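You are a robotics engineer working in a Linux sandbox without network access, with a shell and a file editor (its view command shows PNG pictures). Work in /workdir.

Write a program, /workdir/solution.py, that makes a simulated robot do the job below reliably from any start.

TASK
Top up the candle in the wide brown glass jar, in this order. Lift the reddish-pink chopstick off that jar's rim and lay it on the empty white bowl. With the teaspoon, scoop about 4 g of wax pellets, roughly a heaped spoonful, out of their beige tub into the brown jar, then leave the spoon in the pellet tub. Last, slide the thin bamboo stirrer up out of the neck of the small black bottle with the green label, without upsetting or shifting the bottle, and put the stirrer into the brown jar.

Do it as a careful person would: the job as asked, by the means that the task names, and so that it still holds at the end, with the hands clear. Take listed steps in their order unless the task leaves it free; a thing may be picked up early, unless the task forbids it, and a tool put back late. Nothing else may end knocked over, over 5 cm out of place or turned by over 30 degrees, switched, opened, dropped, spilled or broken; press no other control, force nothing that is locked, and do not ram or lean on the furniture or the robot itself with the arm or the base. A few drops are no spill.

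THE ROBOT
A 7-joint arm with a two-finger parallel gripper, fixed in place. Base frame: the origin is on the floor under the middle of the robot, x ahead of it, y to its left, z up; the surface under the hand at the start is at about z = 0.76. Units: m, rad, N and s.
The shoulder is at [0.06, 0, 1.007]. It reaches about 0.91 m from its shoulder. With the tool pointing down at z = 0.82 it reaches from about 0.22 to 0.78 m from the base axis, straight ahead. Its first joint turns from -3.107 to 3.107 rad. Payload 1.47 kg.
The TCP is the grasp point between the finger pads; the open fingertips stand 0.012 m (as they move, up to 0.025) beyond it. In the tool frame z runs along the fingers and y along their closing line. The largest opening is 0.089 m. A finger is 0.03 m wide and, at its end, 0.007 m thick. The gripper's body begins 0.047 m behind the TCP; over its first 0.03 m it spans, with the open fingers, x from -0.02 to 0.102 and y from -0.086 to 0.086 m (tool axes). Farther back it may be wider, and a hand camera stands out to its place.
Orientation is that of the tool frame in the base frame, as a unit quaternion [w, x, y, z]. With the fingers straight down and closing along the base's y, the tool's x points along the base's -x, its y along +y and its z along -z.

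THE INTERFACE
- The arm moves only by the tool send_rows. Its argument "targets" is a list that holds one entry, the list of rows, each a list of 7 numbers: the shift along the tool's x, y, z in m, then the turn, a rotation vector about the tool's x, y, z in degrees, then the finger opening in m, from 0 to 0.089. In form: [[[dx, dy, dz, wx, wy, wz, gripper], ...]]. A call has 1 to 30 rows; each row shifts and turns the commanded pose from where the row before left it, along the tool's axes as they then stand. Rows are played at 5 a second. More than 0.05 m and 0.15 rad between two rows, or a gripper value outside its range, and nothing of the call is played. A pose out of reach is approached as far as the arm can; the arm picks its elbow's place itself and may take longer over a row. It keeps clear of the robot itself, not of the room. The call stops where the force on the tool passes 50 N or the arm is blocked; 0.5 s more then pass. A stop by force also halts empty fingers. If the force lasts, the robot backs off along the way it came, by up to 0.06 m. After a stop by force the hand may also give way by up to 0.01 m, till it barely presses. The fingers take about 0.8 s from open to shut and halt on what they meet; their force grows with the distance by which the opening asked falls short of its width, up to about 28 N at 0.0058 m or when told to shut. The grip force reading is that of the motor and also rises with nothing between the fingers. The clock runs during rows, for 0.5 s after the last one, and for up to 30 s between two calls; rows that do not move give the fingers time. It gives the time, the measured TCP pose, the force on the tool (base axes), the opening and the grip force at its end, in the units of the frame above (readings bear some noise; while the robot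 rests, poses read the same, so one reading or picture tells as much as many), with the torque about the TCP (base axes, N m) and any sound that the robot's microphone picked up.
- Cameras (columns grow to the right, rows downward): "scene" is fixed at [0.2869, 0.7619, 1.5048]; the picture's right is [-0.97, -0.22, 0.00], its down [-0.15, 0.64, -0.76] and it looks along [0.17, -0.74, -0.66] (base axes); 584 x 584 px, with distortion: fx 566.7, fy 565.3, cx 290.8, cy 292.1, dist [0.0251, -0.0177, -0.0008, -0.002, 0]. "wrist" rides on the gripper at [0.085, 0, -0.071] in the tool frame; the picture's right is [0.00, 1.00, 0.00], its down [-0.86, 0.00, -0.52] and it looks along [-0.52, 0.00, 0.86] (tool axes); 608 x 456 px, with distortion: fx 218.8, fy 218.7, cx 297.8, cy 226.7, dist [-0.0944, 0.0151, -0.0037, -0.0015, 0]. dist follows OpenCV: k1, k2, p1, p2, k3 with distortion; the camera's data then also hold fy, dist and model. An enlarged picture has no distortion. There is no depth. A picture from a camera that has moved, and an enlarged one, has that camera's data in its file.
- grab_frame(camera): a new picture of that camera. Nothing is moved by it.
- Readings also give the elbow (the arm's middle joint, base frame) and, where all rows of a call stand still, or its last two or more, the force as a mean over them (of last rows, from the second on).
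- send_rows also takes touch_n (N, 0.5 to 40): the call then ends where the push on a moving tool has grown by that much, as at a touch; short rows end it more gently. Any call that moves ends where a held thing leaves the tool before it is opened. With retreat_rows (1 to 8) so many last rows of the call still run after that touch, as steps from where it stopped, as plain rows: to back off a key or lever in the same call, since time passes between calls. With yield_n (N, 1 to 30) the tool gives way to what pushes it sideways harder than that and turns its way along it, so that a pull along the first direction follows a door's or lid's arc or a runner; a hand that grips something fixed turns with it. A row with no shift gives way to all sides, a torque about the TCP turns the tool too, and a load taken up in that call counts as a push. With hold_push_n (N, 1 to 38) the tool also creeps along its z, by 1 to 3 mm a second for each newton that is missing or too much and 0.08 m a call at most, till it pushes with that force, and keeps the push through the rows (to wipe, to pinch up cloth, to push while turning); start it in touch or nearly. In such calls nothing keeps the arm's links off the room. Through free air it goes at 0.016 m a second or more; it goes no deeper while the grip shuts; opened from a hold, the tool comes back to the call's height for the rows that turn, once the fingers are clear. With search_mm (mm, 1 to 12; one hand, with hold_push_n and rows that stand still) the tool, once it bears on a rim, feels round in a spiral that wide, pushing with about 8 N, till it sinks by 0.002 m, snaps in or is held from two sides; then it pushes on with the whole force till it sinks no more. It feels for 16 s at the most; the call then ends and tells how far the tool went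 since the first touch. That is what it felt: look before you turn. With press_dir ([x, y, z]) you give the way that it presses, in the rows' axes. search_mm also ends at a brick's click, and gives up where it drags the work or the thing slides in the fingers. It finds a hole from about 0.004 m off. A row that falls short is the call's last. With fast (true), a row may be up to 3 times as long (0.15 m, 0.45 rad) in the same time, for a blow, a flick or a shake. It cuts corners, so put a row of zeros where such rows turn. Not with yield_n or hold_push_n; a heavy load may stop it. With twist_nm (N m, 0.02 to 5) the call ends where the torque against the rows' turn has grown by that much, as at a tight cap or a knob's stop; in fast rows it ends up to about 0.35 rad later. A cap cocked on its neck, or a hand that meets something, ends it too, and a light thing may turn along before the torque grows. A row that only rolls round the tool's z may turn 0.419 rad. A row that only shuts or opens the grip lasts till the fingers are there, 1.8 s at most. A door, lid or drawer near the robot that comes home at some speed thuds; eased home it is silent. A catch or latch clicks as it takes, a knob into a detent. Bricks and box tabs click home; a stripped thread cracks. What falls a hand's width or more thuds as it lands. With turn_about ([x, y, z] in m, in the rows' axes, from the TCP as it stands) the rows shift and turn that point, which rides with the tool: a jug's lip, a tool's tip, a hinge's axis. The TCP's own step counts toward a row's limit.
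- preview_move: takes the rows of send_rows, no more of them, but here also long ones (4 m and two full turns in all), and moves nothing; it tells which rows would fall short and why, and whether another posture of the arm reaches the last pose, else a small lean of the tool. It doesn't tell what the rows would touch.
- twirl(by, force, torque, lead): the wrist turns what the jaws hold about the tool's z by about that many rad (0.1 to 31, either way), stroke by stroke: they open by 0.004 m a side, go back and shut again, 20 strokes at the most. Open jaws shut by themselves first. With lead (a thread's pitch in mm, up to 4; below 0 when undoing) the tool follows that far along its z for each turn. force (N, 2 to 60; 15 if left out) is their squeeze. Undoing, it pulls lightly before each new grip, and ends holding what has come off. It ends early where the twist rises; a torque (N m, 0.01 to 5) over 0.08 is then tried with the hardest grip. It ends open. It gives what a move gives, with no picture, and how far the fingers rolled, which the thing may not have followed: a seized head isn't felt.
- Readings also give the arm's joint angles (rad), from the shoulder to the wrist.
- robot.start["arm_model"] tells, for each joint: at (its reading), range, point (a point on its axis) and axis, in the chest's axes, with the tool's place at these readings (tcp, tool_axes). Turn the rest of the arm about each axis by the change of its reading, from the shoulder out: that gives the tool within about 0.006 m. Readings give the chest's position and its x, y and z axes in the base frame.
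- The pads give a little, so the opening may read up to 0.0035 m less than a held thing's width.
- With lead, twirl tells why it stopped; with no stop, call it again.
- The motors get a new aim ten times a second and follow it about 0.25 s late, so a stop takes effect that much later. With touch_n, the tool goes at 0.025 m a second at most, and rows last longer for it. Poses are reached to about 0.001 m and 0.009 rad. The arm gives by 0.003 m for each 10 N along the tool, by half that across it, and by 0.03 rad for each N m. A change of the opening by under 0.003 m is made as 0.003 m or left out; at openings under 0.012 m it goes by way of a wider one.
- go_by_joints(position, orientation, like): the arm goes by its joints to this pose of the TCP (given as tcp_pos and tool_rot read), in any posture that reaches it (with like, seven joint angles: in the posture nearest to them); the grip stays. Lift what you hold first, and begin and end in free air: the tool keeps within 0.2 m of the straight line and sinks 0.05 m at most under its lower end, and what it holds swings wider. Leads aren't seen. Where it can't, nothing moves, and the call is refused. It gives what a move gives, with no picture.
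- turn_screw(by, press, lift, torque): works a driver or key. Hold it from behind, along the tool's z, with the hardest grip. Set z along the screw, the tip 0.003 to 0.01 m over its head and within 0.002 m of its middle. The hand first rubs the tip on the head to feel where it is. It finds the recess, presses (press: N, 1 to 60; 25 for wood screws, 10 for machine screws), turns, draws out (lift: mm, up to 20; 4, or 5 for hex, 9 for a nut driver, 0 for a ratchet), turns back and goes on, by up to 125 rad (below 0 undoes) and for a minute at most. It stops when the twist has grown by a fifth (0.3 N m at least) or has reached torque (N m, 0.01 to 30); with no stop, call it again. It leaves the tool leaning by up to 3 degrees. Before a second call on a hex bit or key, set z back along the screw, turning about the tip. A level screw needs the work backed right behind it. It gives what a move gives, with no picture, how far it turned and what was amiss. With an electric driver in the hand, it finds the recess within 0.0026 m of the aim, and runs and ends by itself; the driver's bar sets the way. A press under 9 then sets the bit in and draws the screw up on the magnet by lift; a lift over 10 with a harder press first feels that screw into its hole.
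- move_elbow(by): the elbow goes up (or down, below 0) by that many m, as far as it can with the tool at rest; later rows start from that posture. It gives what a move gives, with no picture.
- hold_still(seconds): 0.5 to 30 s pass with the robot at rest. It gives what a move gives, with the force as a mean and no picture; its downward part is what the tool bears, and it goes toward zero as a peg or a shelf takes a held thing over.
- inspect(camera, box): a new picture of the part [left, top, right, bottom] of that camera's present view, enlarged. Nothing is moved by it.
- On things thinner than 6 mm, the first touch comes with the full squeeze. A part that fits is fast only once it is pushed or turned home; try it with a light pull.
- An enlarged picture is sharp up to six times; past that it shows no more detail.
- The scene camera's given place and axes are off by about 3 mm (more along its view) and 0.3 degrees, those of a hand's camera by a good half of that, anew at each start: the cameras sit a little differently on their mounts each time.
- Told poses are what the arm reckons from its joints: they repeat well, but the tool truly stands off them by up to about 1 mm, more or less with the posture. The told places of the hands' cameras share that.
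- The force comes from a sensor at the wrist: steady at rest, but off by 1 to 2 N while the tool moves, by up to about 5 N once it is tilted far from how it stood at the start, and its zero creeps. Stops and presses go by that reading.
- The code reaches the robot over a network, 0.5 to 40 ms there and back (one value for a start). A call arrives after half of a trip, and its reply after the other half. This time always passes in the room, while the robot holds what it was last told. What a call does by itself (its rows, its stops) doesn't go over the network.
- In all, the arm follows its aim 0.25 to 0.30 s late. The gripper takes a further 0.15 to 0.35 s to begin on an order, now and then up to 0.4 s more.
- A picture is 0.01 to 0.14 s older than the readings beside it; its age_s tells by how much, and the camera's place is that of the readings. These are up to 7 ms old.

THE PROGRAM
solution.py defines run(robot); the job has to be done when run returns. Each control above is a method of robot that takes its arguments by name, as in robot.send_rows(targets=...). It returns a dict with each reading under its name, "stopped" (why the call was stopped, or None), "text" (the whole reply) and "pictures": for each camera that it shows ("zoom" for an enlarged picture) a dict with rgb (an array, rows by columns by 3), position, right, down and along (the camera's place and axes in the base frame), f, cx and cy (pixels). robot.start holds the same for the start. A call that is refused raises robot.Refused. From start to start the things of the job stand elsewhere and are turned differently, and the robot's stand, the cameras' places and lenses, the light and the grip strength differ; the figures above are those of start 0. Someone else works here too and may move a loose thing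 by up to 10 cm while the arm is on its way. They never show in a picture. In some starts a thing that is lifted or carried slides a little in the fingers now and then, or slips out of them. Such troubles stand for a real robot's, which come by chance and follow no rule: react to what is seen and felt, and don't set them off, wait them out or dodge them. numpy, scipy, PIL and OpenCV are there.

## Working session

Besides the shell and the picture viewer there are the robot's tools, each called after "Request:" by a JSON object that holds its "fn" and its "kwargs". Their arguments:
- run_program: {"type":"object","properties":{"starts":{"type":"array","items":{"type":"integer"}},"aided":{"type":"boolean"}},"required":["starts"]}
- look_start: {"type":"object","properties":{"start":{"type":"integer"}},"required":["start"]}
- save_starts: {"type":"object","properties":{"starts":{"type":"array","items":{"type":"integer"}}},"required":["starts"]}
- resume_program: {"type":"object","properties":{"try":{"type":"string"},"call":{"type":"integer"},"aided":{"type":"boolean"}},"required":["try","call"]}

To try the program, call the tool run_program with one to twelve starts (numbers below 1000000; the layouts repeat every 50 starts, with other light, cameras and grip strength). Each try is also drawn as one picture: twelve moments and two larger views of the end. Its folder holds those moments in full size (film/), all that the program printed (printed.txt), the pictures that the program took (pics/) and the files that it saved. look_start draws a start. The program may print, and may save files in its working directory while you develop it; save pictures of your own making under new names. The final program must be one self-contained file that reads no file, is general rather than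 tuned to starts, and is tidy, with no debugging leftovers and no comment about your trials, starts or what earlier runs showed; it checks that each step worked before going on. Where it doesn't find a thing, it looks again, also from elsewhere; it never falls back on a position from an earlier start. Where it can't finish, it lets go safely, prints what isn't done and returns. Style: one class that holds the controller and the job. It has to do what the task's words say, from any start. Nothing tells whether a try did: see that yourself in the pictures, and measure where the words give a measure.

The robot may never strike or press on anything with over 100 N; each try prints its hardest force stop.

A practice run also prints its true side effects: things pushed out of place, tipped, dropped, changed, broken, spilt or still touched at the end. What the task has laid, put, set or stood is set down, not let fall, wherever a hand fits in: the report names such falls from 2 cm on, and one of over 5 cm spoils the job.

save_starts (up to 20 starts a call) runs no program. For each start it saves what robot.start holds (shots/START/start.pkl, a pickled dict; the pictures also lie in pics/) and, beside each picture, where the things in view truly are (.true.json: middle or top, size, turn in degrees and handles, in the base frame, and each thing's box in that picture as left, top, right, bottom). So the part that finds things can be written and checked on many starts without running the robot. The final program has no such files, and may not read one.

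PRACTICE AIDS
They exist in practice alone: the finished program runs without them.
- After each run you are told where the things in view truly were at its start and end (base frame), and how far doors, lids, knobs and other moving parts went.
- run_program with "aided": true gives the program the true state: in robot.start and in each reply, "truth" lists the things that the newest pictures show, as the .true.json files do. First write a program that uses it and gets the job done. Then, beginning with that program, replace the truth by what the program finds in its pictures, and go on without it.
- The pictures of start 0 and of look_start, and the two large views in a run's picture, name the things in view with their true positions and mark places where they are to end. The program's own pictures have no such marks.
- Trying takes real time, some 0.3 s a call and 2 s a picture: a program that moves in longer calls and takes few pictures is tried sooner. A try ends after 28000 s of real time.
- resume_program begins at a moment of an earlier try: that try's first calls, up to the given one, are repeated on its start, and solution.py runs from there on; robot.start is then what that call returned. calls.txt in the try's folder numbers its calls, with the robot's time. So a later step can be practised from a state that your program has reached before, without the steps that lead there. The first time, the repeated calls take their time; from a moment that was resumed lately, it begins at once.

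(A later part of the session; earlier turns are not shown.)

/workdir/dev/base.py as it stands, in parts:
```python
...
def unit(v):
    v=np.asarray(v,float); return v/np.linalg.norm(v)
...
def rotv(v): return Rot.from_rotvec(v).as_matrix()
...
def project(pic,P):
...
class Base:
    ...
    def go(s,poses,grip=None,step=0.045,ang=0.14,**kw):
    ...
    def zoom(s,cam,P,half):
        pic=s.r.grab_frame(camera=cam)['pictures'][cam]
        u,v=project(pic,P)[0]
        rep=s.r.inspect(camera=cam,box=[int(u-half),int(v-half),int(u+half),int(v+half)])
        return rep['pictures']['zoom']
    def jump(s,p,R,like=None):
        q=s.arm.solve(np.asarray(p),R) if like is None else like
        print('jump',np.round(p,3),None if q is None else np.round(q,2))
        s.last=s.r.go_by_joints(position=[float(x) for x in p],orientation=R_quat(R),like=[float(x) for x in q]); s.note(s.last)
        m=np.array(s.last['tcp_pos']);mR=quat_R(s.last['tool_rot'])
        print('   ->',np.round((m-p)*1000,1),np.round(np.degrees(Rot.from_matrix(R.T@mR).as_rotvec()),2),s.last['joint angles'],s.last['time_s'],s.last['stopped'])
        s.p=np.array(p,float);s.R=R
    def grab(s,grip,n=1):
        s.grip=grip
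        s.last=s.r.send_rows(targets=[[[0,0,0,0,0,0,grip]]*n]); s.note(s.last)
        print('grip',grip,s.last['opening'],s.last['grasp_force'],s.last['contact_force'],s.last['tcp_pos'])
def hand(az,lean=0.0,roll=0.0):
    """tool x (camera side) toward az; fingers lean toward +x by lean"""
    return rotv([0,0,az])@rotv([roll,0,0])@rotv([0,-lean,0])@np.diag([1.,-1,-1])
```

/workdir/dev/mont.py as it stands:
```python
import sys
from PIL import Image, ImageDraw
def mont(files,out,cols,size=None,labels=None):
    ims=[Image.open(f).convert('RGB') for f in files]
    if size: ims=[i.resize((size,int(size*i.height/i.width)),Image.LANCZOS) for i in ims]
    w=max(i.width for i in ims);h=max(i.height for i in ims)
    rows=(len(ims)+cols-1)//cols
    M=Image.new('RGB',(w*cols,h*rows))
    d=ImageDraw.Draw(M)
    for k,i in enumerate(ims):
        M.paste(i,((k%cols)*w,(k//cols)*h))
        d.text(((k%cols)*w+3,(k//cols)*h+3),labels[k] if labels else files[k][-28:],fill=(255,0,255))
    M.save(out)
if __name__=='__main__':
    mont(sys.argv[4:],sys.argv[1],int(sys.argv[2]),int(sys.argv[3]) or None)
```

Request:
{"fn": "run_program", "kwargs": {"starts": [0], "aided": true}}

```text
start 0: the program ran to its end; ended at 37 s after 43 calls; force stops 0; side effects: none; picture: runs/005_start0/film.png
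truly, at the start (base frame, m): rosewood chopstick middle [0.602, -0.034, 0.843], turned 77.0 degrees; weighing bowl middle [0.556, -0.205, 0.788], turned -90.0 degrees; teaspoon middle [0.247, 0.289, 0.767], turned -102.0 degrees; wax pellet tub middle [0.419, 0.1, 0.804], turned -124.0 degrees; amber candle jar middle [0.609, -0.057, 0.817], turned -90.0 degrees; bamboo stirrer middle [0.762, 0.164, 0.838], turned 78.0 degrees; oil bottle middle [0.763, 0.17, 0.79], turned -102.0 degrees
truly, at the end (base frame, m): rosewood chopstick middle [0.602, -0.034, 0.843], turned 77.0 degrees; weighing bowl middle [0.556, -0.205, 0.788], turned -90.0 degrees; teaspoon middle [0.247, 0.289, 0.767], turned -102.0 degrees; wax pellet tub middle [0.419, 0.1, 0.804], turned -124.0 degrees; amber candle jar middle [0.609, -0.057, 0.817], turned -90.0 degrees; bamboo stirrer middle [0.762, 0.164, 0.838], turned 78.0 degrees; oil bottle middle [0.763, 0.17, 0.79], turned -102.0 degrees; rose petal middle [0.529, 0.054, 0.763], turned 8.0 degrees; rose petal middle [0.544, 0.068, 0.763], turned 6.0 degrees; rose petal middle [0.562, 0.049, 0.763], turned 11.0 degrees; rose petal middle [0.565, 0.041, 0.763], turned -119.0 degrees; rose petal middle [0.571, 0.055, 0.763], turned -80.0 degrees; rose petal middle [0.587, 0.048, 0.763], turned -57.0 degrees; rose petal middle [0.621, 0.007, 0.762], turned 7.0 degrees; rose bud middle [0.651, 0.024, 0.765], turned -79.0 degrees; rose bud middle [0.656, 0.035, 0.766], turned 105.0 degrees
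truly, parts that move: lighter key slides from 0 (shut) to 4 (open) mm: -0 at the start, -0 to -0 on the way, -0 at the end
jump [0.4 0.3 1. ] [ 0.72 -0.07  0.    2.03  0.    1.19  0.42]
   -> [-0.6  0.5 -0.1] [-0.11 -0.02 -0.06] [0.532, -0.075, 0.187, 2.028, 0.014, 1.189, 0.412] 3.1 None
jump [0.345 0.268 0.835] [0.49 0.36 0.   2.03 0.46 1.37 0.47]
   -> [ 0.  -0.2 -0.6] [ 0.2  -0.35  0.12] [0.476, 0.37, 0.019, 2.028, 0.457, 1.372, 0.468] 4.4 None
jump [0.282 0.282 0.862] [ 0.84 -0.15 -0.02  2.51  0.19  0.87  0.9 ]
   -> [0.4 0.  0.1] [-0.25 -0.01 -0.11] [0.806, -0.141, 0.021, 2.508, 0.197, 0.878, 0.901] 5.8 None
jump [0.35 0.3  1.  ] [ 0.8  -0.19  0.    2.15  0.    1.18  0.5 ]
   -> [ 0.2  0.  -0.3] [-0.11 -0.02 -0.19] [0.791, -0.194, 0.01, 2.152, 0.0, 1.183, 0.497] 7.1 None
jump [0.254 0.324 0.862] [ 1.25  0.26 -0.15  2.03 -0.1   1.38  2.92]
   -> [-0.6  0.1 -0.1] [0.04 0.09 0.06] [1.199, 0.257, -0.094, 2.03, -0.11, 1.386, 2.932] 10.6 None
jump [0.4  0.2  1.05] [ 0.53 -0.29  0.    2.1   0.    1.33  0.23]
   -> [0.1 0.4 0.4] [0.11 0.02 0.17] [0.525, -0.286, 0.005, 2.096, 0.003, 1.332, 0.232] 14.4 None
jump [0.499 0.1   0.95 ] [ 0.2   0.16 -0.    1.87  0.05  1.38  0.18]
   -> [ 0.7  0.  -0.1] [-0.08 -0.06  0.24] [0.194, 0.159, 0.005, 1.864, 0.051, 1.377, 0.185] 15.8 None
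jump [0.4  0.   1.05] [-0.   -0.47  0.    2.25  0.    1.36 -0.  ]
   -> [-0.5  0.3 -0.1] [ 0.    0.11 -0.11] [0.005, -0.478, -0.003, 2.257, -0.002, 1.361, 0.002] 17.4 None
jump [0.609 0.079 0.933] [ 0.35  0.44 -0.01  1.6  -0.5   1.33 -1.05]
   -> [-0.4 -0.2 -0.9] [ 0.1  -0.1   0.06] [0.337, 0.436, 0.003, 1.602, -0.511, 1.326, -1.047] 19.3 None
jump [0.5  0.   1.05] [ 0.   -0.13  0.    1.95  0.    1.33 -0.  ]
   -> [-0.7 -0.1  0.5] [0.   0.11 0.23] [0.003, -0.138, -0.003, 1.951, -0.002, 1.326, 0.003] 21.3 None
jump [ 0.556 -0.307  0.935] [-0.64  0.54  0.01  1.38  0.21  1.38  0.88]
   -> [ 0.7  1.8 -0.4] [-0.08  0.13  0.01] [-0.618, 0.539, -0.021, 1.384, 0.222, 1.382, 0.874] 23.9 None
jump [0.4  0.   1.05] [-0.   -0.47  0.    2.25  0.    1.36 -0.  ]
   -> [ 0.8 -1.   0.5] [ 0.34 -0.11  0.  ] [-0.002, -0.469, -0.002, 2.248, 0.003, 1.365, -0.005] 26.6 None
grip 0.04 0.0399 0.1 [-0.1, -0.1, 0.1] [0.4006, 0.0001, 1.0506]
grip 0.02 0.0201 0.0 [-0.2, -0.2, 0.1] [0.4006, 0.0001, 1.0506]
grip 0.008 0.0083 0.1 [-0.2, -0.1, 0.0] [0.4006, 0.0001, 1.0506]
grip 0.0 0.0 20.8 [-0.2, 0.0, 0.1] [0.4006, 0.0001, 1.0506]
jump [0.4  0.   1.05] [ 0.   -0.47  0.    2.25  0.    1.36 -1.4 ]
   -> [ 0.5 -0.2  0.4] [0.   0.   0.14] [0.016, -0.471, -0.014, 2.25, -0.005, 1.363, -1.389] 36.6 None
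```

```bash
cd /workdir; P=runs/005_start0/pics; ls $P | grep png | tr '\n' ' '; python3 dev/mont.py dev/m1.png 3 0 $(ls $P/*_zoom.png | head -6);  python3 dev/mont.py dev/m2.png 3 0 $(ls $P/*_zoom.png | tail -5 | sed -n '1p;3p;5p') $(ls $P/*_wrist.png | tail -4| sed -n '1p;3p;4p')
```

```text
000_scene.png 000_wrist.png 003_wrist.png 004_zoom.png 007_wrist.png 008_zoom.png 011_wrist.png 012_zoom.png 016_wrist.png 017_zoom.png 020_wrist.png 021_zoom.png 025_wrist.png 026_zoom.png 030_wrist.png 031_scene.png 032_zoom.png 034_wrist.png 035_scene.png 036_zoom.png 038_wrist.png 039_scene.png 040_zoom.png 042_wrist.png 043_scene.png 044_zoom.png 046_scene.png 047_zoom.png 
```

View /workdir/dev/m1.png

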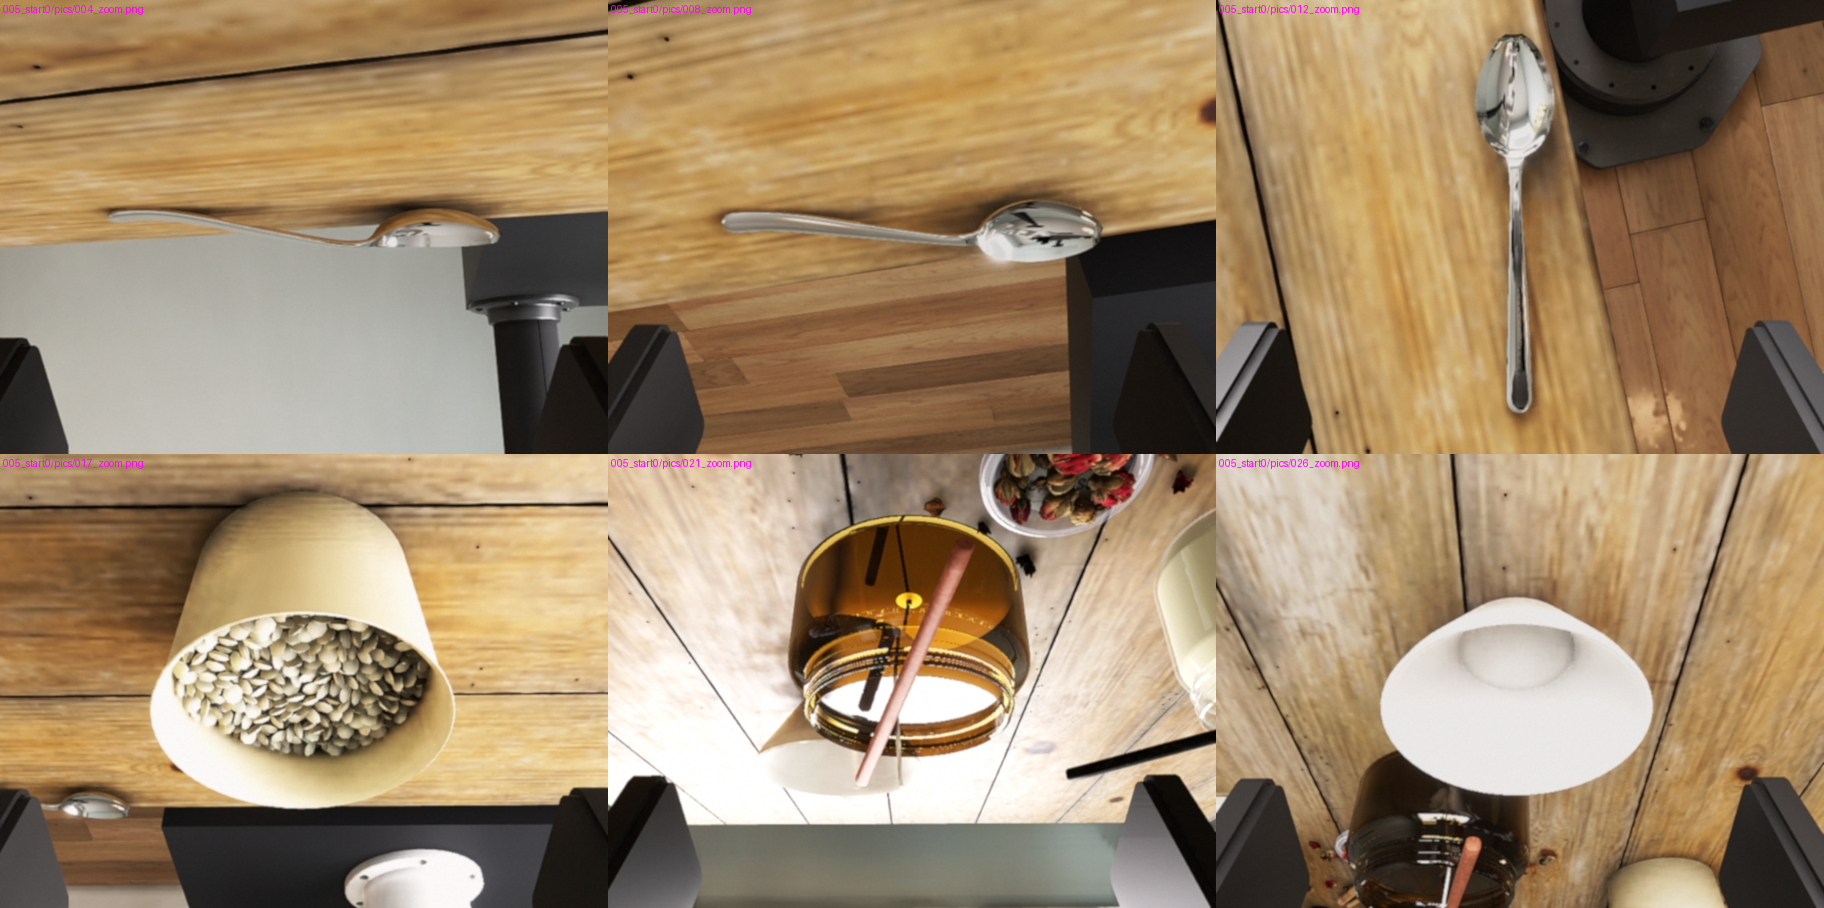

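View /workdir/dev/m2.png

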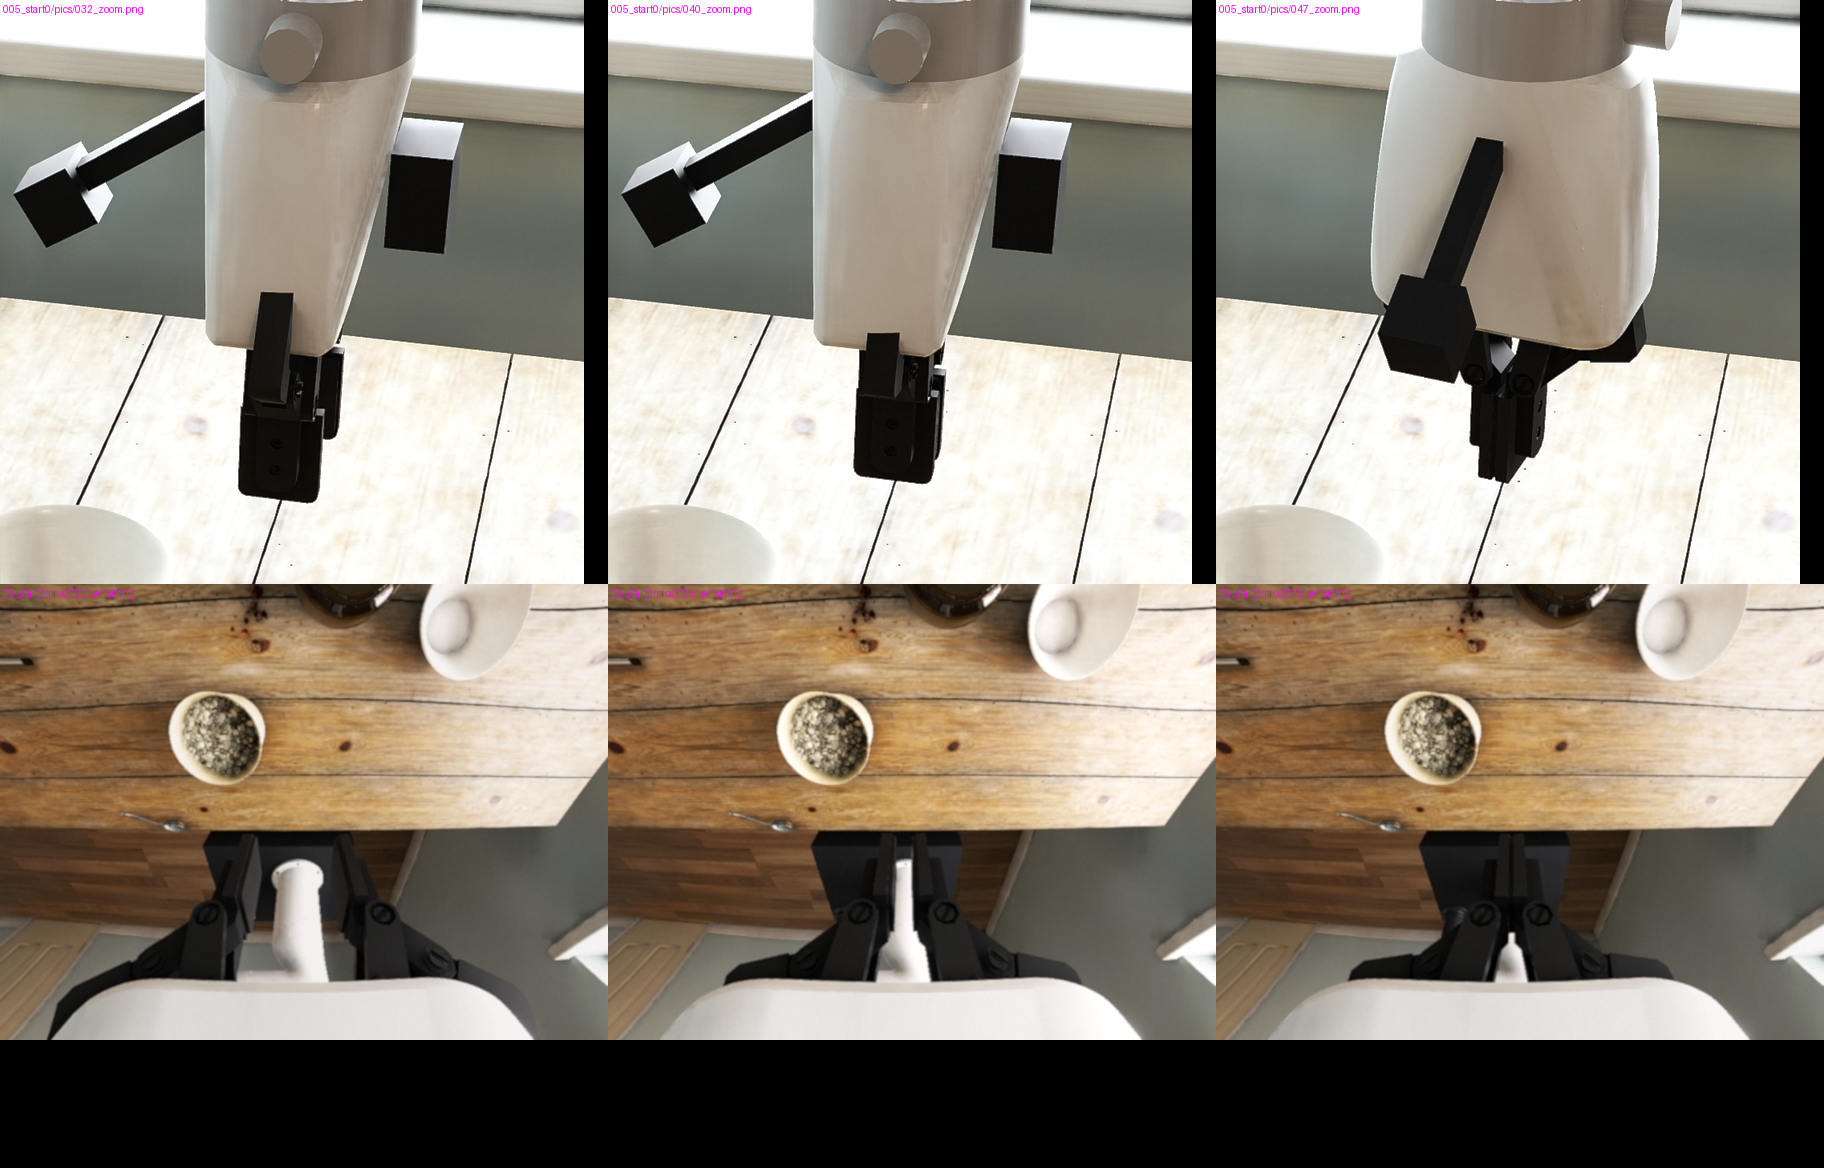

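```bash
cd /workdir; cat > dev/tools.py <<'E'
import json,numpy as np,cv2,pickle,glob,os
from PIL import Image
exec(open('/workdir/dev/base.py').read())
def load(path):
    p=json.load(open(path[:-4]+'.json'))
    p={k:(np.array(v) if isinstance(v,list) else v) for k,v in p.items()}
    p['rgb']=np.array(Image.open(path).convert('RGB')); return p
def ray(pic,uv):
    uv=np.atleast_2d(np.array(uv,float))
    K=np.array([[pic['f'],0,pic['cx']],[0,pic.get('fy',pic['f']),pic['cy']],[0,0,1]])
    n=cv2.undistortPoints(uv[:,None],K,pic.get('dist',np.zeros(5)))[:,0]
    d=n[:,:1]*pic['right']+n[:,1:]*pic['down']+pic['along']
    return d/np.linalg.norm(d,axis=1,keepdims=True)
def ortho(pic,o,ex,ey,w,h,res):
    u,v=np.meshgrid(np.arange(int(w/res))*res-w/2,np.arange(int(h/res))*res-h/2)
    P=np.asarray(o)+u[...,None]*np.asarray(ex)+v[...,None]*np.asarray(ey)
    uv=project(pic,P.reshape(-1,3)).reshape(*u.shape,2).astype(np.float32)
    return cv2.remap(pic['rgb'],uv[...,0],uv[...,1],cv2.INTER_CUBIC)
def grid(im,w,h,res,step=0.01):
    im=im.copy()
    for x in np.arange(-np.floor(w/2/step),np.floor(w/2/step)+1)*step:
        c=int(round((x+w/2)/res)); 
        if c<im.shape[1]: im[::3,c]=(0,0,255); cv2.putText(im,f'{x*1000:.0f}',(c+2,12),0,0.4,(0,0,255))
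    for y in np.arange(-np.floor(h/2/step),np.floor(h/2/step)+1)*step:
        c=int(round((y+h/2)/res)); 
        if c<im.shape[0]: im[c,::3]=(0,0,255); cv2.putText(im,f'{-y*1000:.0f}',(2,c-2),0,0.4,(0,0,255))
    return im
def save(im,p): Image.fromarray(im).save(p)
E
cat > dev/t2.py <<'E'
exec(open('dev/tools.py').read())
P='runs/005_start0/pics/'
yaw=np.radians(-102); ex=np.array([np.cos(yaw),np.sin(yaw),0]); ey=np.array([-np.sin(yaw),np.cos(yaw),0])
a=grid(ortho(load(P+'004_zoom.png'),[0.247,0.289,0.76],ex,[0,0,-1],0.16,0.05,0.0001),0.16,0.05,0.0001)
b=grid(ortho(load(P+'012_zoom.png'),[0.247,0.289,0.769],ex,-ey,0.16,0.05,0.0001),0.16,0.05,0.0001)
save(np.vstack([a,b]),'dev/m1.png')
# tub, jar, bowl sections
def sect(f,c,w,h):
    p=load(f); d=p['position']-c; d[2]=0; d=unit(d); e=np.array([-d[1],d[0],0])
    return grid(ortho(p,c,e,[0,0,-1],w,h,0.00025),w,h,0.00025)
ims=[sect(P+'017_zoom.png',np.array([0.419,0.1,0.82]),0.15,0.16),sect(P+'021_zoom.png',np.array([0.609,-0.057,0.82]),0.15,0.16),sect(P+'026_zoom.png',np.array([0.556,-0.205,0.82]),0.15,0.16)]
save(np.hstack(ims),'dev/m2.png')
E
python3 dev/t2.py
```

```text
(no output)
```

View /workdir/dev/m1.png

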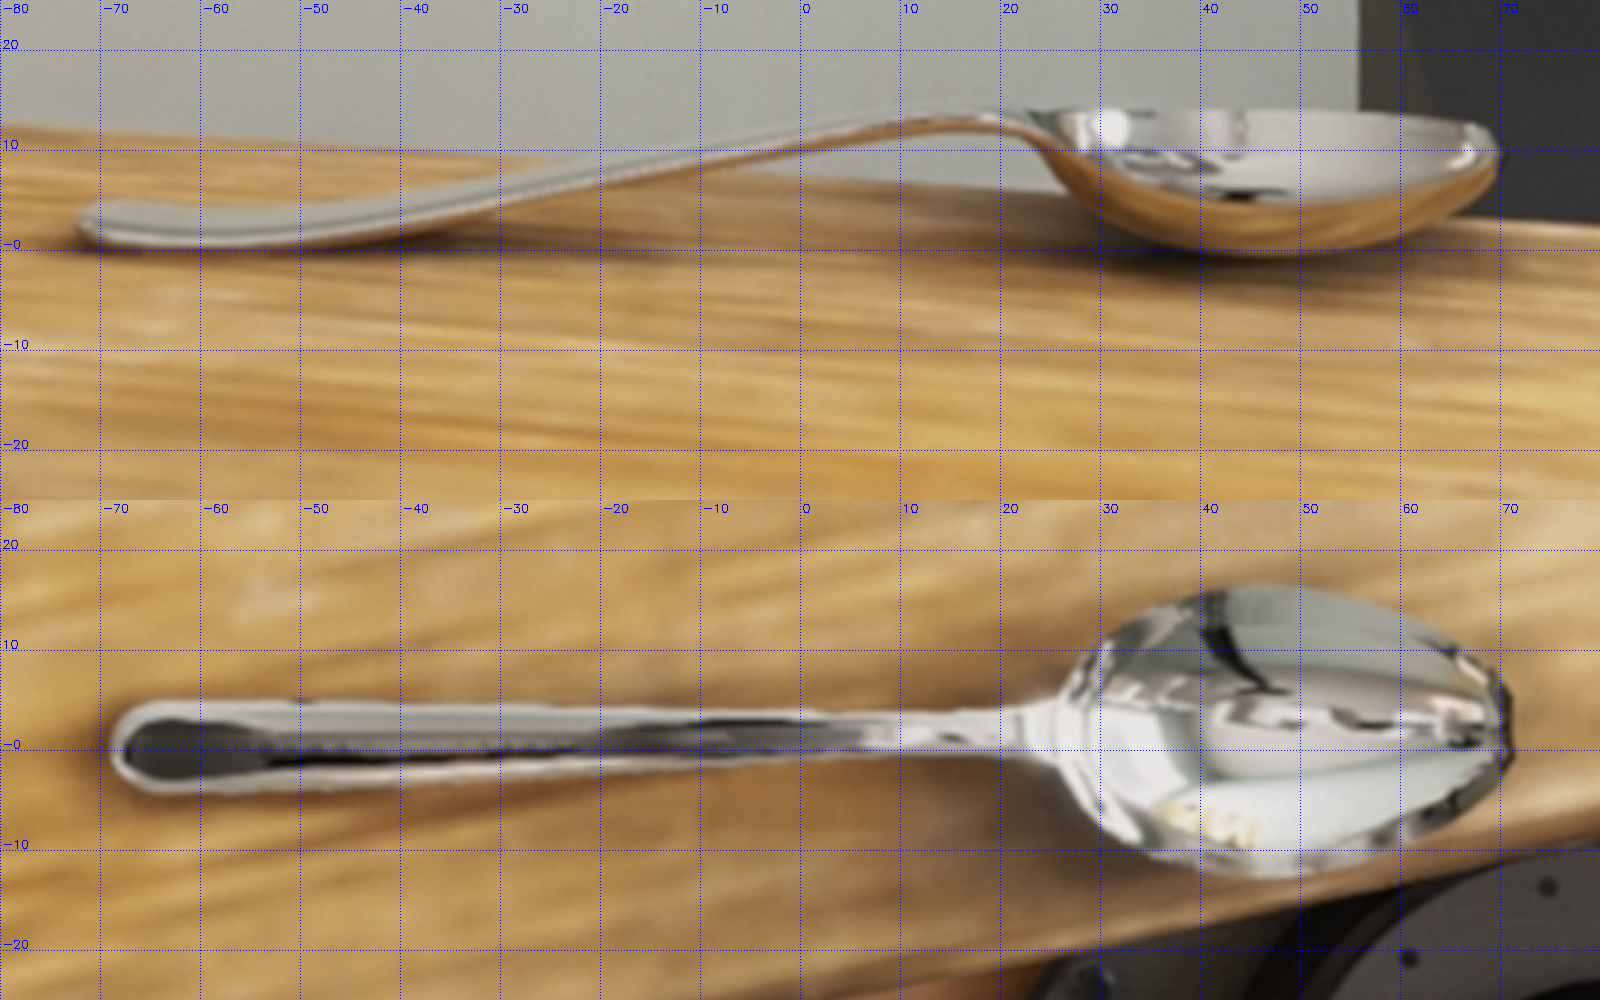

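View /workdir/dev/m2.png

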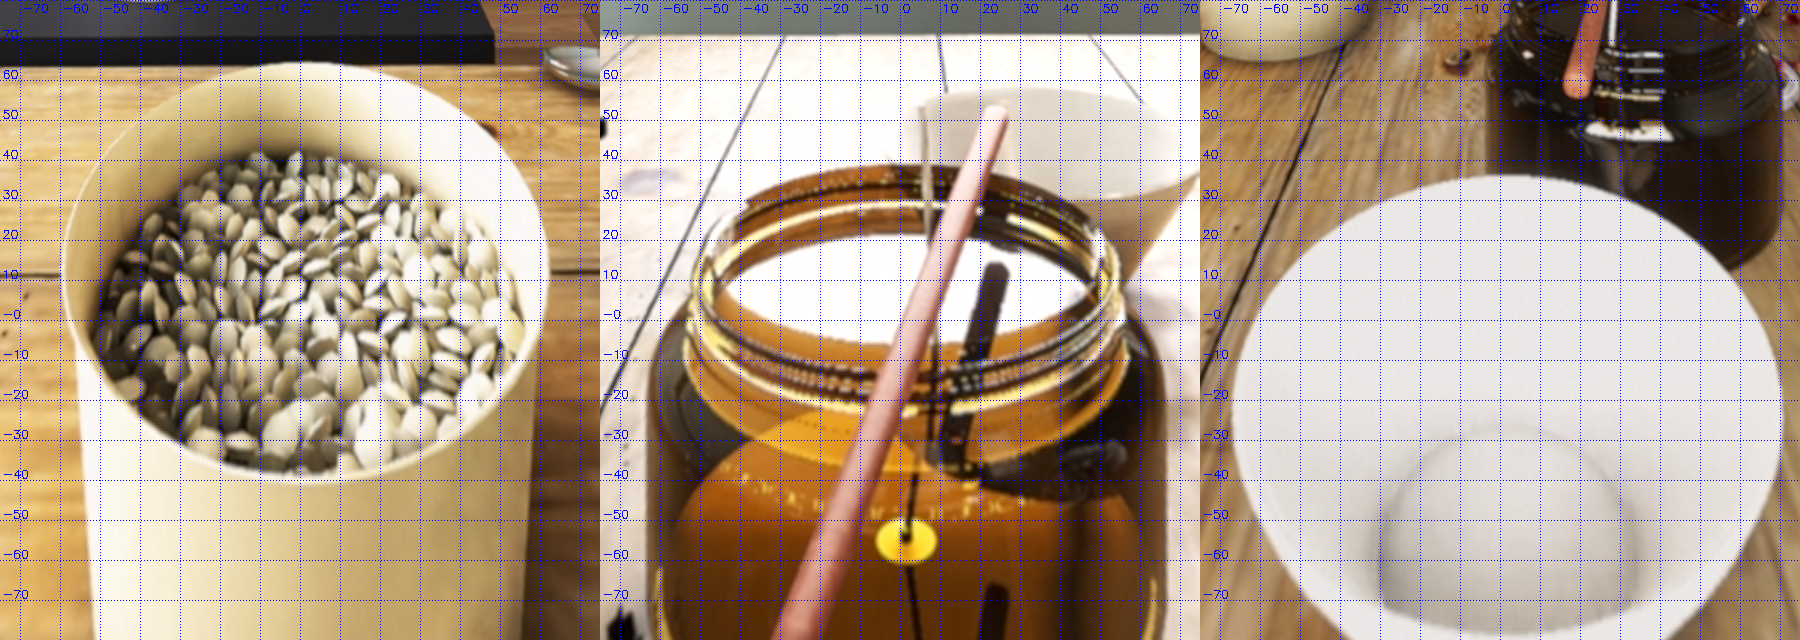

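```bash
cd /workdir; cat > dev/e3.py <<'E'
D=np.radians
def show(b,*names):
    for n in names: print('   T',b.truth.get(n))
def run(robot):
    b=Base(robot)
    T={k:np.array(v['centre']) for k,v in b.truth.items()}
    Z=np.array([0,0,1.])
    # chopstick
    yaw=D(b.truth['rosewood chopstick']['yaw']); ex=np.array([np.cos(yaw),np.sin(yaw),0])
    g=T['rosewood chopstick']+ex*0.052; R=hand(yaw+np.pi)
    b.grab(0.03)
    b.jump(g+Z*0.12,R)
    b.go([(g+Z*0.016,R)],step=0.02)
    b.r.grab_frame(camera='wrist')
    b.grab(0.0,1); b.grab(0.0,2)
    b.go([(g+Z*0.03,R),(g+Z*0.10,R)],step=0.02)
    b.r.grab_frame(camera='wrist'); b.zoom('scene',b.p,60); show(b,'rosewood chopstick')
    R=hand(D(-60)); e=R[:,0]
    p=T['weighing bowl']-e*0.03; p[2]=0.816+0.004+0.016
    b.go([(p+Z*0.09,R),(p+Z*0.01,R)])
    b.go([(p-Z*0.005,R)],step=0.002,touch_n=1.0)
    b.zoom('scene',b.p,60)
    b.grab(0.025,2)
    b.go([(p+Z*0.1,R)],step=0.02)
    b.zoom('scene',p,60); show(b,'rosewood chopstick','weighing bowl')
    # spoon
    yaw=D(b.truth['teaspoon']['yaw']); ex=np.array([np.cos(yaw),np.sin(yaw),0])
    beta=D(5); R=hand(yaw,beta)
    tip=T['teaspoon']-ex*0.034; tip[2]=0.76+0.015*np.sin(beta)
    g=tip-R[:,2]*0.025
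    b.jump([0.4,0,1.0],hand(D(-80)))
    b.jump(g+Z*0.12,R)
    b.go([(g+Z*0.008,R)],grip=0.024,step=0.03)
    b.go([(g-Z*0.005,R)],step=0.002,touch_n=2.0)
    print(b.last['text'])
    b.go([(b.p+Z*0.0007,R)])
    b.r.grab_frame(camera='wrist')
    b.grab(0.0,1); b.grab(0.0,2)
    g=b.p.copy()
    b.go([(g+Z*0.01,R)],step=0.004)
    b.go([(g+Z*0.15,R)],step=0.03)
    b.r.grab_frame(camera='wrist'); b.zoom('scene',b.p,60); show(b,'teaspoon')
    Rs=rotv([0,0,yaw]); ps=T['teaspoon']+ex*0.047; ps[2]=0.77   # spoon bowl centre at rim level
    Rh=Rs.T@R; ph=Rs.T@(g-ps)
    pickle.dump((Rh,ph),open('/workdir/dev/hold.pkl','wb'))
    def sp(c,az,pitch,roll=0):
        S=rotv([0,0,az])@rotv([0,D(pitch),0])@rotv([D(roll),0,0])
        return (np.array(c)+S@ph,S@Rh)
    tub=T['wax pellet tub']; az=D(-80); e=np.array([np.cos(az),np.sin(az),0])
    def at(u,z,pitch): return sp([*(tub+e*u)[:2],z],az,pitch)
    b.go([at(0,0.92,0)])
    print('MARK')
    b.go([at(-0.012,0.86,45)])
    b.go([at(-0.012,0.825,45)],step=0.006); b.r.grab_frame(camera='wrist')
    b.go([at(0.004,0.810,42),at(0.022,0.810,30)],step=0.004,ang=0.04); b.r.grab_frame(camera='wrist');b.zoom('scene',tub+Z*0.04,50);show(b,'teaspoon','wax pellet tub')
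    b.go([at(0.026,0.822,26),at(0.026,0.832,19),at(0.026,0.845,10),at(0.022,0.865,0)],step=0.004,ang=0.04); b.r.grab_frame(camera='wrist');b.zoom('scene',tub+Z*0.04,50);show(b,'teaspoon','wax pellet tub')
    b.go([at(0.0,0.90,0)],step=0.01)
    b.zoom('wrist',[*tub[:2],0.90],76)
    jar=T['amber candle jar']; az=D(-30); e=np.array([np.cos(az),np.sin(az),0]); n=np.array([-e[1],e[0],0])
    c=jar-e*0.008-n*0.022
    b.go([sp([*c[:2],0.90],az,0)],step=0.015,ang=0.06)
    b.zoom('wrist',[*c[:2],0.90],76)
    b.go([sp([*c[:2],0.862],az,0)],step=0.01,ang=0.06)
    for pitch in (10,20,30,40,50,60):
        b.go([sp([*c[:2],0.862],az,pitch)],step=0.01,ang=0.06)
        b.zoom('wrist',[*c[:2],0.862],76); show(b,'teaspoon','amber candle jar')
    b.go([sp([*c[:2],0.92],az,30)],step=0.02)
    b.zoom('scene',jar,50)
    print(b.last['text'])
E
cat dev/base.py dev/kin.py dev/e3.py > solution.py
```

```text
(no output)
```

Request:
{"fn": "run_program", "kwargs": {"starts": [0], "aided": true}}

```text
start 0: the program ran to its end; ended at 61 s after 71 calls; force stops 0; side effects: none; picture: runs/006_start0/film.png
truly, at the start (base frame, m): rosewood chopstick middle [0.602, -0.034, 0.843], turned 77.0 degrees; weighing bowl middle [0.556, -0.205, 0.788], turned -90.0 degrees; teaspoon middle [0.247, 0.289, 0.767], turned -102.0 degrees; wax pellet tub middle [0.419, 0.1, 0.804], turned -124.0 degrees; amber candle jar middle [0.609, -0.057, 0.817], turned -90.0 degrees; bamboo stirrer middle [0.762, 0.164, 0.838], turned 78.0 degrees; oil bottle middle [0.763, 0.17, 0.79], turned -102.0 degrees
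truly, at the end (base frame, m): rosewood chopstick middle [0.567, -0.224, 0.82], turned 120.0 degrees; weighing bowl middle [0.556, -0.205, 0.788], turned -90.0 degrees; teaspoon middle [0.25, 0.288, 0.767], turned -97.0 degrees; wax pellet tub middle [0.419, 0.1, 0.804], turned -124.0 degrees; amber candle jar middle [0.609, -0.057, 0.817], turned -90.0 degrees; bamboo stirrer middle [0.762, 0.164, 0.838], turned 78.0 degrees; oil bottle middle [0.763, 0.17, 0.79], turned -102.0 degrees; rose petal middle [0.565, 0.041, 0.763], turned -119.0 degrees; rose petal middle [0.529, 0.054, 0.763], turned 8.0 degrees; rose petal middle [0.562, 0.049, 0.763], turned 11.0 degrees; rose petal middle [0.571, 0.055, 0.763], turned -80.0 degrees; rose petal middle [0.587, 0.048, 0.763], turned -57.0 degrees; rose petal middle [0.544, 0.068, 0.763], turned 6.0 degrees; rose petal middle [0.621, 0.007, 0.762], turned 7.0 degrees; rose petal middle [0.557, 0.064, 0.762], turned -170.0 degrees; rose petal middle [0.645, -0.006, 0.762], turned -51.0 degrees
truly, parts that move: lighter key slides from 0 (shut) to 4 (open) mm: -0 at the start, -0 to -0 on the way, -0 at the end
 [-0.2, 0.1, 0.1] op 0.0 22.5 q [0.356, 0.48, -0.639, 1.618, 0.374, 1.578, 0.154]
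   T {'name': 'teaspoon', 'centre': [0.25, 0.288, 0.767], 'size': [0.14, 0.029, 0.014], 'yaw': -97.0, 'tilt': 5, 'foot_top_z': [0.759, 0.775], 'handles': [[0.252, 0.307, 0.767]]}
   T {'name': 'amber candle jar', 'centre': [0.609, -0.057, 0.817], 'size': [0.124, 0.123, 0.113], 'yaw': -90.0, 'tilt': 0, 'foot_top_z': [0.76, 0.873]}
go [ 0.5453 -0.0459  0.9287] err [-0.1  1.5  0.2] [ 0.01 -0.07  0.02] stop None F [-0.4, 0.2, -0.2] op 0.0 22.6 q [0.202, 0.668, -0.585, 1.318, 0.445, 1.869, 0.129]
   T {'name': 'teaspoon', 'centre': [0.25, 0.288, 0.767], 'size': [0.14, 0.029, 0.014], 'yaw': -97.0, 'tilt': 5, 'foot_top_z': [0.759, 0.775], 'handles': [[0.252, 0.307, 0.767]]}
   T {'name': 'amber candle jar', 'centre': [0.609, -0.057, 0.817], 'size': [0.124, 0.123, 0.113], 'yaw': -90.0, 'tilt': 0, 'foot_top_z': [0.76, 0.873]}
go [ 0.556  -0.0521  0.9368] err [-0.   0.6  0.5] [-0.07  0.46 -0.16] stop None F [0.2, 0.4, -0.3] op 0.0 22.6 q [0.024, 0.897, -0.51, 0.929, 0.517, 2.168, 0.166]
   T {'name': 'teaspoon', 'centre': [0.25, 0.288, 0.767], 'size': [0.14, 0.029, 0.014], 'yaw': -97.0, 'tilt': 5, 'foot_top_z': [0.759, 0.775], 'handles': [[0.252, 0.307, 0.767]]}
   T {'name': 'amber candle jar', 'centre': [0.609, -0.057, 0.817], 'size': [0.124, 0.123, 0.113], 'yaw': -90.0, 'tilt': 0, 'foot_top_z': [0.76, 0.873]}
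go [ 0.5678 -0.0589  0.9427] err [-5.9  3.8 -2.7] [-0.19  4.69 -0.09] stop None F [-0.1, 0.3, -0.1] op 0.0 23.2 q [-0.171, 1.185, -0.384, 0.386, 0.606, 2.447, 0.33]
   T {'name': 'teaspoon', 'centre': [0.25, 0.288, 0.767], 'size': [0.14, 0.029, 0.014], 'yaw': -97.0, 'tilt': 5, 'foot_top_z': [0.759, 0.775], 'handles': [[0.252, 0.307, 0.767]]}
   T {'name': 'amber candle jar', 'centre': [0.609, -0.057, 0.817], 'size': [0.124, 0.123, 0.113], 'yaw': -90.0, 'tilt': 0, 'foot_top_z': [0.76, 0.873]}
go [ 0.536  -0.0405  0.9765] err [-9.1  4.9 -6. ] [0.13 4.46 0.13] stop None F [0.1, -0.2, 0.0] op 0.0 22.7 q [0.63, 0.408, -0.941, 1.651, 0.398, 1.614, 0.141]
time_s: 60.6
tcp_pos: [0.5269, -0.0356, 0.9705]
tool_rot: [-0.047, 0.95, -0.256, -0.172]
contact_force: [0.1, -0.2, 0.0]
torque: [0.05, 0.02, 0.02]
opening: 0.0
grasp_force: 22.7
joint angles: [0.63, 0.408, -0.941, 1.651, 0.398, 1.614, 0.141]
elbow: [0.202, 0.051, 1.264]
joints allow a turn about the tool's z of: [3.316, -3.316]
chest position: [-0.0002, 0.0001, 1.0068]
chest axes: [[1.0, 0.0, 0.0], [0.0, 1.0, 0.0], [0.0, 0.0, 1.0]]
```

```bash
cd /workdir; cut -c1-170 runs/006_start0/printed.txt | head -52; cat runs/006_start0/calls.txt | tr '\n' ';' | cut -c1-1200; P=runs/006_start0/pics; ls $P | grep png | tr '\n' ' '
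```

```text
grip 0.03 0.0299 0.0 [0.0, 0.0, -0.1] [0.3498, -0.3125, 1.1168]
jump [0.614 0.017 0.963] [0.03 0.28 0.   1.69 0.   1.17 1.83]
   -> [ 0.  -1.2  0.1] [0.   0.   0.07] [0.038, 0.284, -0.012, 1.691, 0.005, 1.166, 1.824] 3.8 None
go [0.6137 0.0167 0.859 ] err [-0.1 -0.1  0.4] [0.   0.   0.07] stop None F [0.0, 0.2, -0.1] op 0.0299 0.0 q [0.045, 0.394, -0.017, 1.845, 0.009, 0.904, 1.822]
grip 0.0 0.006 26.9 [-0.1, 0.2, 0.1] [0.6136, 0.0166, 0.8593]
grip 0.0 0.006 27.2 [-0.1, 0.2, 0.0] [0.6136, 0.0165, 0.8594]
go [0.6137 0.0167 0.943 ] err [-0.1 -0.3  0.2] [-0.16  0.02  0.07] stop None F [-0.1, -0.1, -0.4] op 0.006 26.7 q [0.051, 0.298, -0.024, 1.728, 0.009, 1.115, 1.824]
   T {'name': 'rosewood chopstick', 'centre': [0.602, -0.034, 0.927], 'size': [0.215, 0.008, 0.008], 'yaw': 77.0, 'tilt': 1, 'foot_top_z': [0.922, 0.932]}
go [ 0.541 -0.179  0.846] err [ 0.2 -0.4  0.6] [ 0.26 -0.02  0.26] stop None F [-0.1, 0.1, 0.0] op 0.006 27.8 q [-0.255, 0.295, -0.108, 2.035, 0.047, 0.812, 0.661]
go [ 0.541 -0.179  0.831] err [0.1 0.  5.2] [ 0.1  -0.06 -0.25] stop stopped in row 8: the force on the tool changed by as much as was asked; the commanded pose now lies 
grip 0.025 0.0248 0.1 [-0.1, 0.0, 0.2] [0.5411, -0.179, 0.8362]
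go [ 0.541 -0.179  0.936] err [-0.2  0.   0.1] [-0.1   0.06  0.16] stop None F [0.0, 0.3, -0.2] op 0.0248 0.1 q [-0.243, 0.173, -0.12, 1.922, 0.021, 1.049, 0.681]
   T {'name': 'rosewood chopstick', 'centre': [0.567, -0.224, 0.82], 'size': [0.215, 0.008, 0.008], 'yaw': 120.0, 'tilt': 0, 'foot_top_z': [0.815, 0.825]}
   T {'name': 'weighing bowl', 'centre': [0.556, -0.205, 0.788], 'size': [0.128, 0.128, 0.056], 'yaw': -90.0, 'tilt': 0, 'foot_top_z': [0.76, 0.816]}
jump [0.4 0.  1. ] [-0.   -0.46  0.    2.39  0.    1.22  1.4 ]
   -> [ 0.   0.7 -0.1] [ 0.16  0.01 -0.14] [0.007, -0.468, -0.005, 2.391, -0.002, 1.215, 1.398] 19.3 None
jump [0.255 0.324 0.906] [ 0.97 -0.17  0.07  2.39 -0.02  1.    2.83]
   -> [ 0.2  0.1 -0.1] [-0.12  0.07  0.1 ] [0.915, -0.164, 0.126, 2.386, -0.007, 1.004, 2.824] 21.8 None
go [0.2545 0.3244 0.7942] err [-0.   0.3  0.2] [-0.11  0.23  0.1 ] stop None F [0.0, -0.1, 0.0] op 0.0248 0.2 q [0.894, 0.08, 0.145, 2.499, -0.063, 0.651, 2.873]
go [0.2545 0.3244 0.7812] err [-0.2  0.1  5.3] [-0.12  0.07  0.1 ] stop stopped in row 7: the force on the tool changed by as much as was asked; the commanded pose now li
time_s: 25.0
tcp_pos: [0.2543, 0.3245, 0.7865]
tool_rot: [-0.035, -0.628, 0.777, -0.027]
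contact_force: [0.0, 0.0, 0.2]
torque: [-0.01, 0.01, 0.02]
opening: 0.0248
grasp_force: 0.0
joint angles: [0.894, 0.101, 0.145, 2.505, -0.07, 0.623, 2.88]
elbow: [0.1051, 0.0679, 1.2929]
joints allow a turn about the tool's z of: [0.175, -5.934]
chest position: [-0.0002, 0.0001, 1.0068]
chest axes: [[1.0, 0.0, 0.0], [0.0, 1.0, 0.0], [0.0, 0.0, 1.0]]
stopped in row 7: the force on the tool changed by as much as was asked; the commanded pose now lies on the row's line, as far along as the tool got
go [0.2543 0.3245 0.7872] err [ 0.1 -0.1  0.1] [-0.12  0.07  0.1 ] stop None F [0.0, -0.1, 0.0] op 0.0248 0.0 q [0.894, 0.098, 0.145, 2.505, -0.07, 0.627, 2.878]
grip 0.0 0.0 22.2 [0.2, -0.8, 8.1] [0.2552, 0.3255, 0.7903]
grip 0.0 0.0 21.6 [0.2, -0.6, 8.2] [0.2551, 0.3256, 0.7903]
go [0.2543 0.3245 0.7972] err [ 0.5 -0.6 -0.5] [ 0.11 -0.2  -0.3 ] stop stopped in row 3: the held thing left the tool; the commanded pose is now the measured one F [0.1,
go [0.2543 0.3245 0.9372] err [0.5 0.5 0.9] [ 0.08 -0.2   0.27] stop None F [0.1, 0.2, 0.1] op 0.0 23.0 q [0.874, -0.211, 0.162, 2.334, 0.007, 1.096, 2.812]
   T {'name': 'teaspoon', 'centre': [0.25, 0.288, 0.767], 'size': [0.14, 0.029, 0.014], 'yaw': -97.0, 'tilt': 5, 'foot_top_z': [0.759, 0.775], 'handles': [[0.252, 0.307, 
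go [0.4043 0.1819 0.9372] err [-1.1  1.1 -0.2] [-0.37  0.09  0.08] stop None F [-0.2, 0.0, 0.0] op 0.0 22.2 q [0.674, -0.209, -0.134, 2.344, -0.127, 1.044, 2.007]
MARK
go [0.4086 0.1578 0.931 ] err [ 0.3  0.  -0.1] [-0.14 -0.02  0.04] stop None F [-0.2, -0.1, -0.5] op 0.0 22.4 q [0.771, -0.253, -0.67, 2.473, 0.648, 1.021, 1.127]
go [0.4086 0.1578 0.896 ] err [-0.3  0.  -0.6] [-0.23  0.05  0.07] stop None F [-0.3, -0.3, -0.1] op 0.0 22.8 q [0.789, -0.164, -0.693, 2.501, 0.74, 0.972, 1.011]
go [0.4116 0.1408 0.8665] err [1.1 0.4 2.2] [0.14 0.02 0.  ] stop None F [-0.2, -0.6, 4.0] op 0.0 22.5 q [0.768, -0.164, -0.581, 2.539, 0.496, 0.792, 1.229]
   T {'name': 'teaspoon', 'centre': [0.25, 0.288, 0.767], 'size': [0.14, 0.029, 0.014], 'yaw': -97.0, 'tilt': 5, 'foot_top_z': [0.759, 0.775], 'handles': [[0.252, 0.307, 
   T {'name': 'wax pellet tub', 'centre': [0.419, 0.1, 0.804], 'size': [0.114, 0.114, 0.088], 'yaw': -124.0, 'tilt': 0, 'foot_top_z': [0.76, 0.848]}
go [0.4081 0.1603 0.8822] err [-0.2  0.2 -0.4] [-0.05  0.12  0.25] stop None F [0.0, -0.1, -0.2] op 0.0 23.2 q [0.719, -0.152, -0.244, 2.461, -0.161, 0.862, 1.983]
   T {'name': 'teaspoon', 'centre': [0.25, 0.288, 0.767], 'size': [0.14, 0.029, 0.014], 'yaw': -97.0, 'tilt': 5, 'foot_top_z': [0.759, 0.775], 'handles': [[0.252, 0.307, 
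   T {'name': 'wax pellet tub', 'centre': [0.419, 0.1, 0.804], 'size': [0.114, 0.114, 0.088], 'yaw': -124.0, 'tilt': 0, 'foot_top_z': [0.76, 0.848]}
go [0.4043 0.1819 0.9172] err [-1.   0.8  0.1] [-0.05  0.12  0.09] stop None F [-0.1, -0.2, 0.1] op 0.0 22.2 q [0.738, -0.188, -0.201, 2.382, -0.145, 0.981, 2.023]
go [ 0.5189 -0.0306  0.9172] err [-0.2  1.1  0.1] [-0.13 -0.1   0.29] stop None F [-0.1, -0.2, -0.1] op 0.0 22.6 q [0.609, -0.031, -0.654, 2.239, -0.079, 0.855, 0.532]
go [ 0.5189 -0.0306  0.8792] err [-0.3  0.6  0.1] [-0.13 -0.1   0.29] stop None F [-0.1, -0.4, -0.1] op 0.0 22.4 q [0.597, 0.044, -0.651, 2.292, -0.021, 0.74, 0.49]
1 1.6 s send_rows;2 3.8 s go_by_joints;3 6.3 s send_rows;4 6.4 s grab_frame;5 7.7 s send_rows;6 8.7 s send_rows;7 10.3 s send_rows;8 10.3 s grab_frame;9 10.3 s grab_frame;10 10.4 s inspect;11 12.6 s send_rows;12 14.6 s send_rows;13 14.7 s grab_frame;14 14.7 s inspect;15 16.1 s send_rows;16 17.6 s send_rows;17 17.7 s grab_frame;18 17.7 s inspect;19 19.3 s go_by_joints;20 21.8 s go_by_joints;21 23.2 s send_rows;22 25.0 s send_rows;23 25.8 s send_rows;24 25.8 s grab_frame;25 27.2 s send_rows;26 28.2 s send_rows;27 29.2 s send_rows;28 30.8 s send_rows;29 30.8 s grab_frame;30 30.8 s grab_frame;31 30.8 s inspect;32 33.2 s send_rows;33 35.8 s send_rows;34 37.6 s send_rows;35 37.6 s grab_frame;36 40.7 s send_rows;37 40.7 s grab_frame;38 40.7 s grab_frame;39 40.8 s inspect;40 44.4 s send_rows;41 44.4 s grab_frame;42 44.4 s grab_frame;43 44.5 s inspect;44 46.0 s send_rows;45 46.0 s grab_frame;46 46.1 s inspect;47 50.1 s send_rows;48 50.1 s grab_frame;49 50.1 s inspect;50 51.5 s send_rows;51 52.7 s send_rows;52 52.7 s grab_frame;53 52.8 s inspect;54 53.9 s send_rows;55 54.0 s grab_frame;56 54.0 s inspect;57 55.2 s send_rows;58 55.2 s grab_frame;59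 55.2 s inspect;60 56.4 s send_rows;61 56.4 s 
000_scene.png 000_wrist.png 005_wrist.png 009_wrist.png 010_scene.png 011_zoom.png 014_scene.png 015_zoom.png 018_scene.png 019_zoom.png 026_wrist.png 032_wrist.png 033_scene.png 034_zoom.png 039_wrist.png 041_wrist.png 042_scene.png 043_zoom.png 045_wrist.png 046_scene.png 047_zoom.png 049_wrist.png 050_zoom.png 053_wrist.png 054_zoom.png 057_wrist.png 058_zoom.png 060_wrist.png 061_zoom.png 064_wrist.png 065_zoom.png 067_wrist.png 068_zoom.png 070_wrist.png 071_zoom.png 073_wrist.png 074_zoom.png 077_scene.png 078_zoom.png 
```

```bash
cd /workdir; P=runs/006_start0/pics; python3 dev/mont.py dev/m1.png 3 0 $P/{005_wrist,009_wrist,015_zoom,019_zoom,026_wrist,041_wrist}.png
```

```text
(no output)
```

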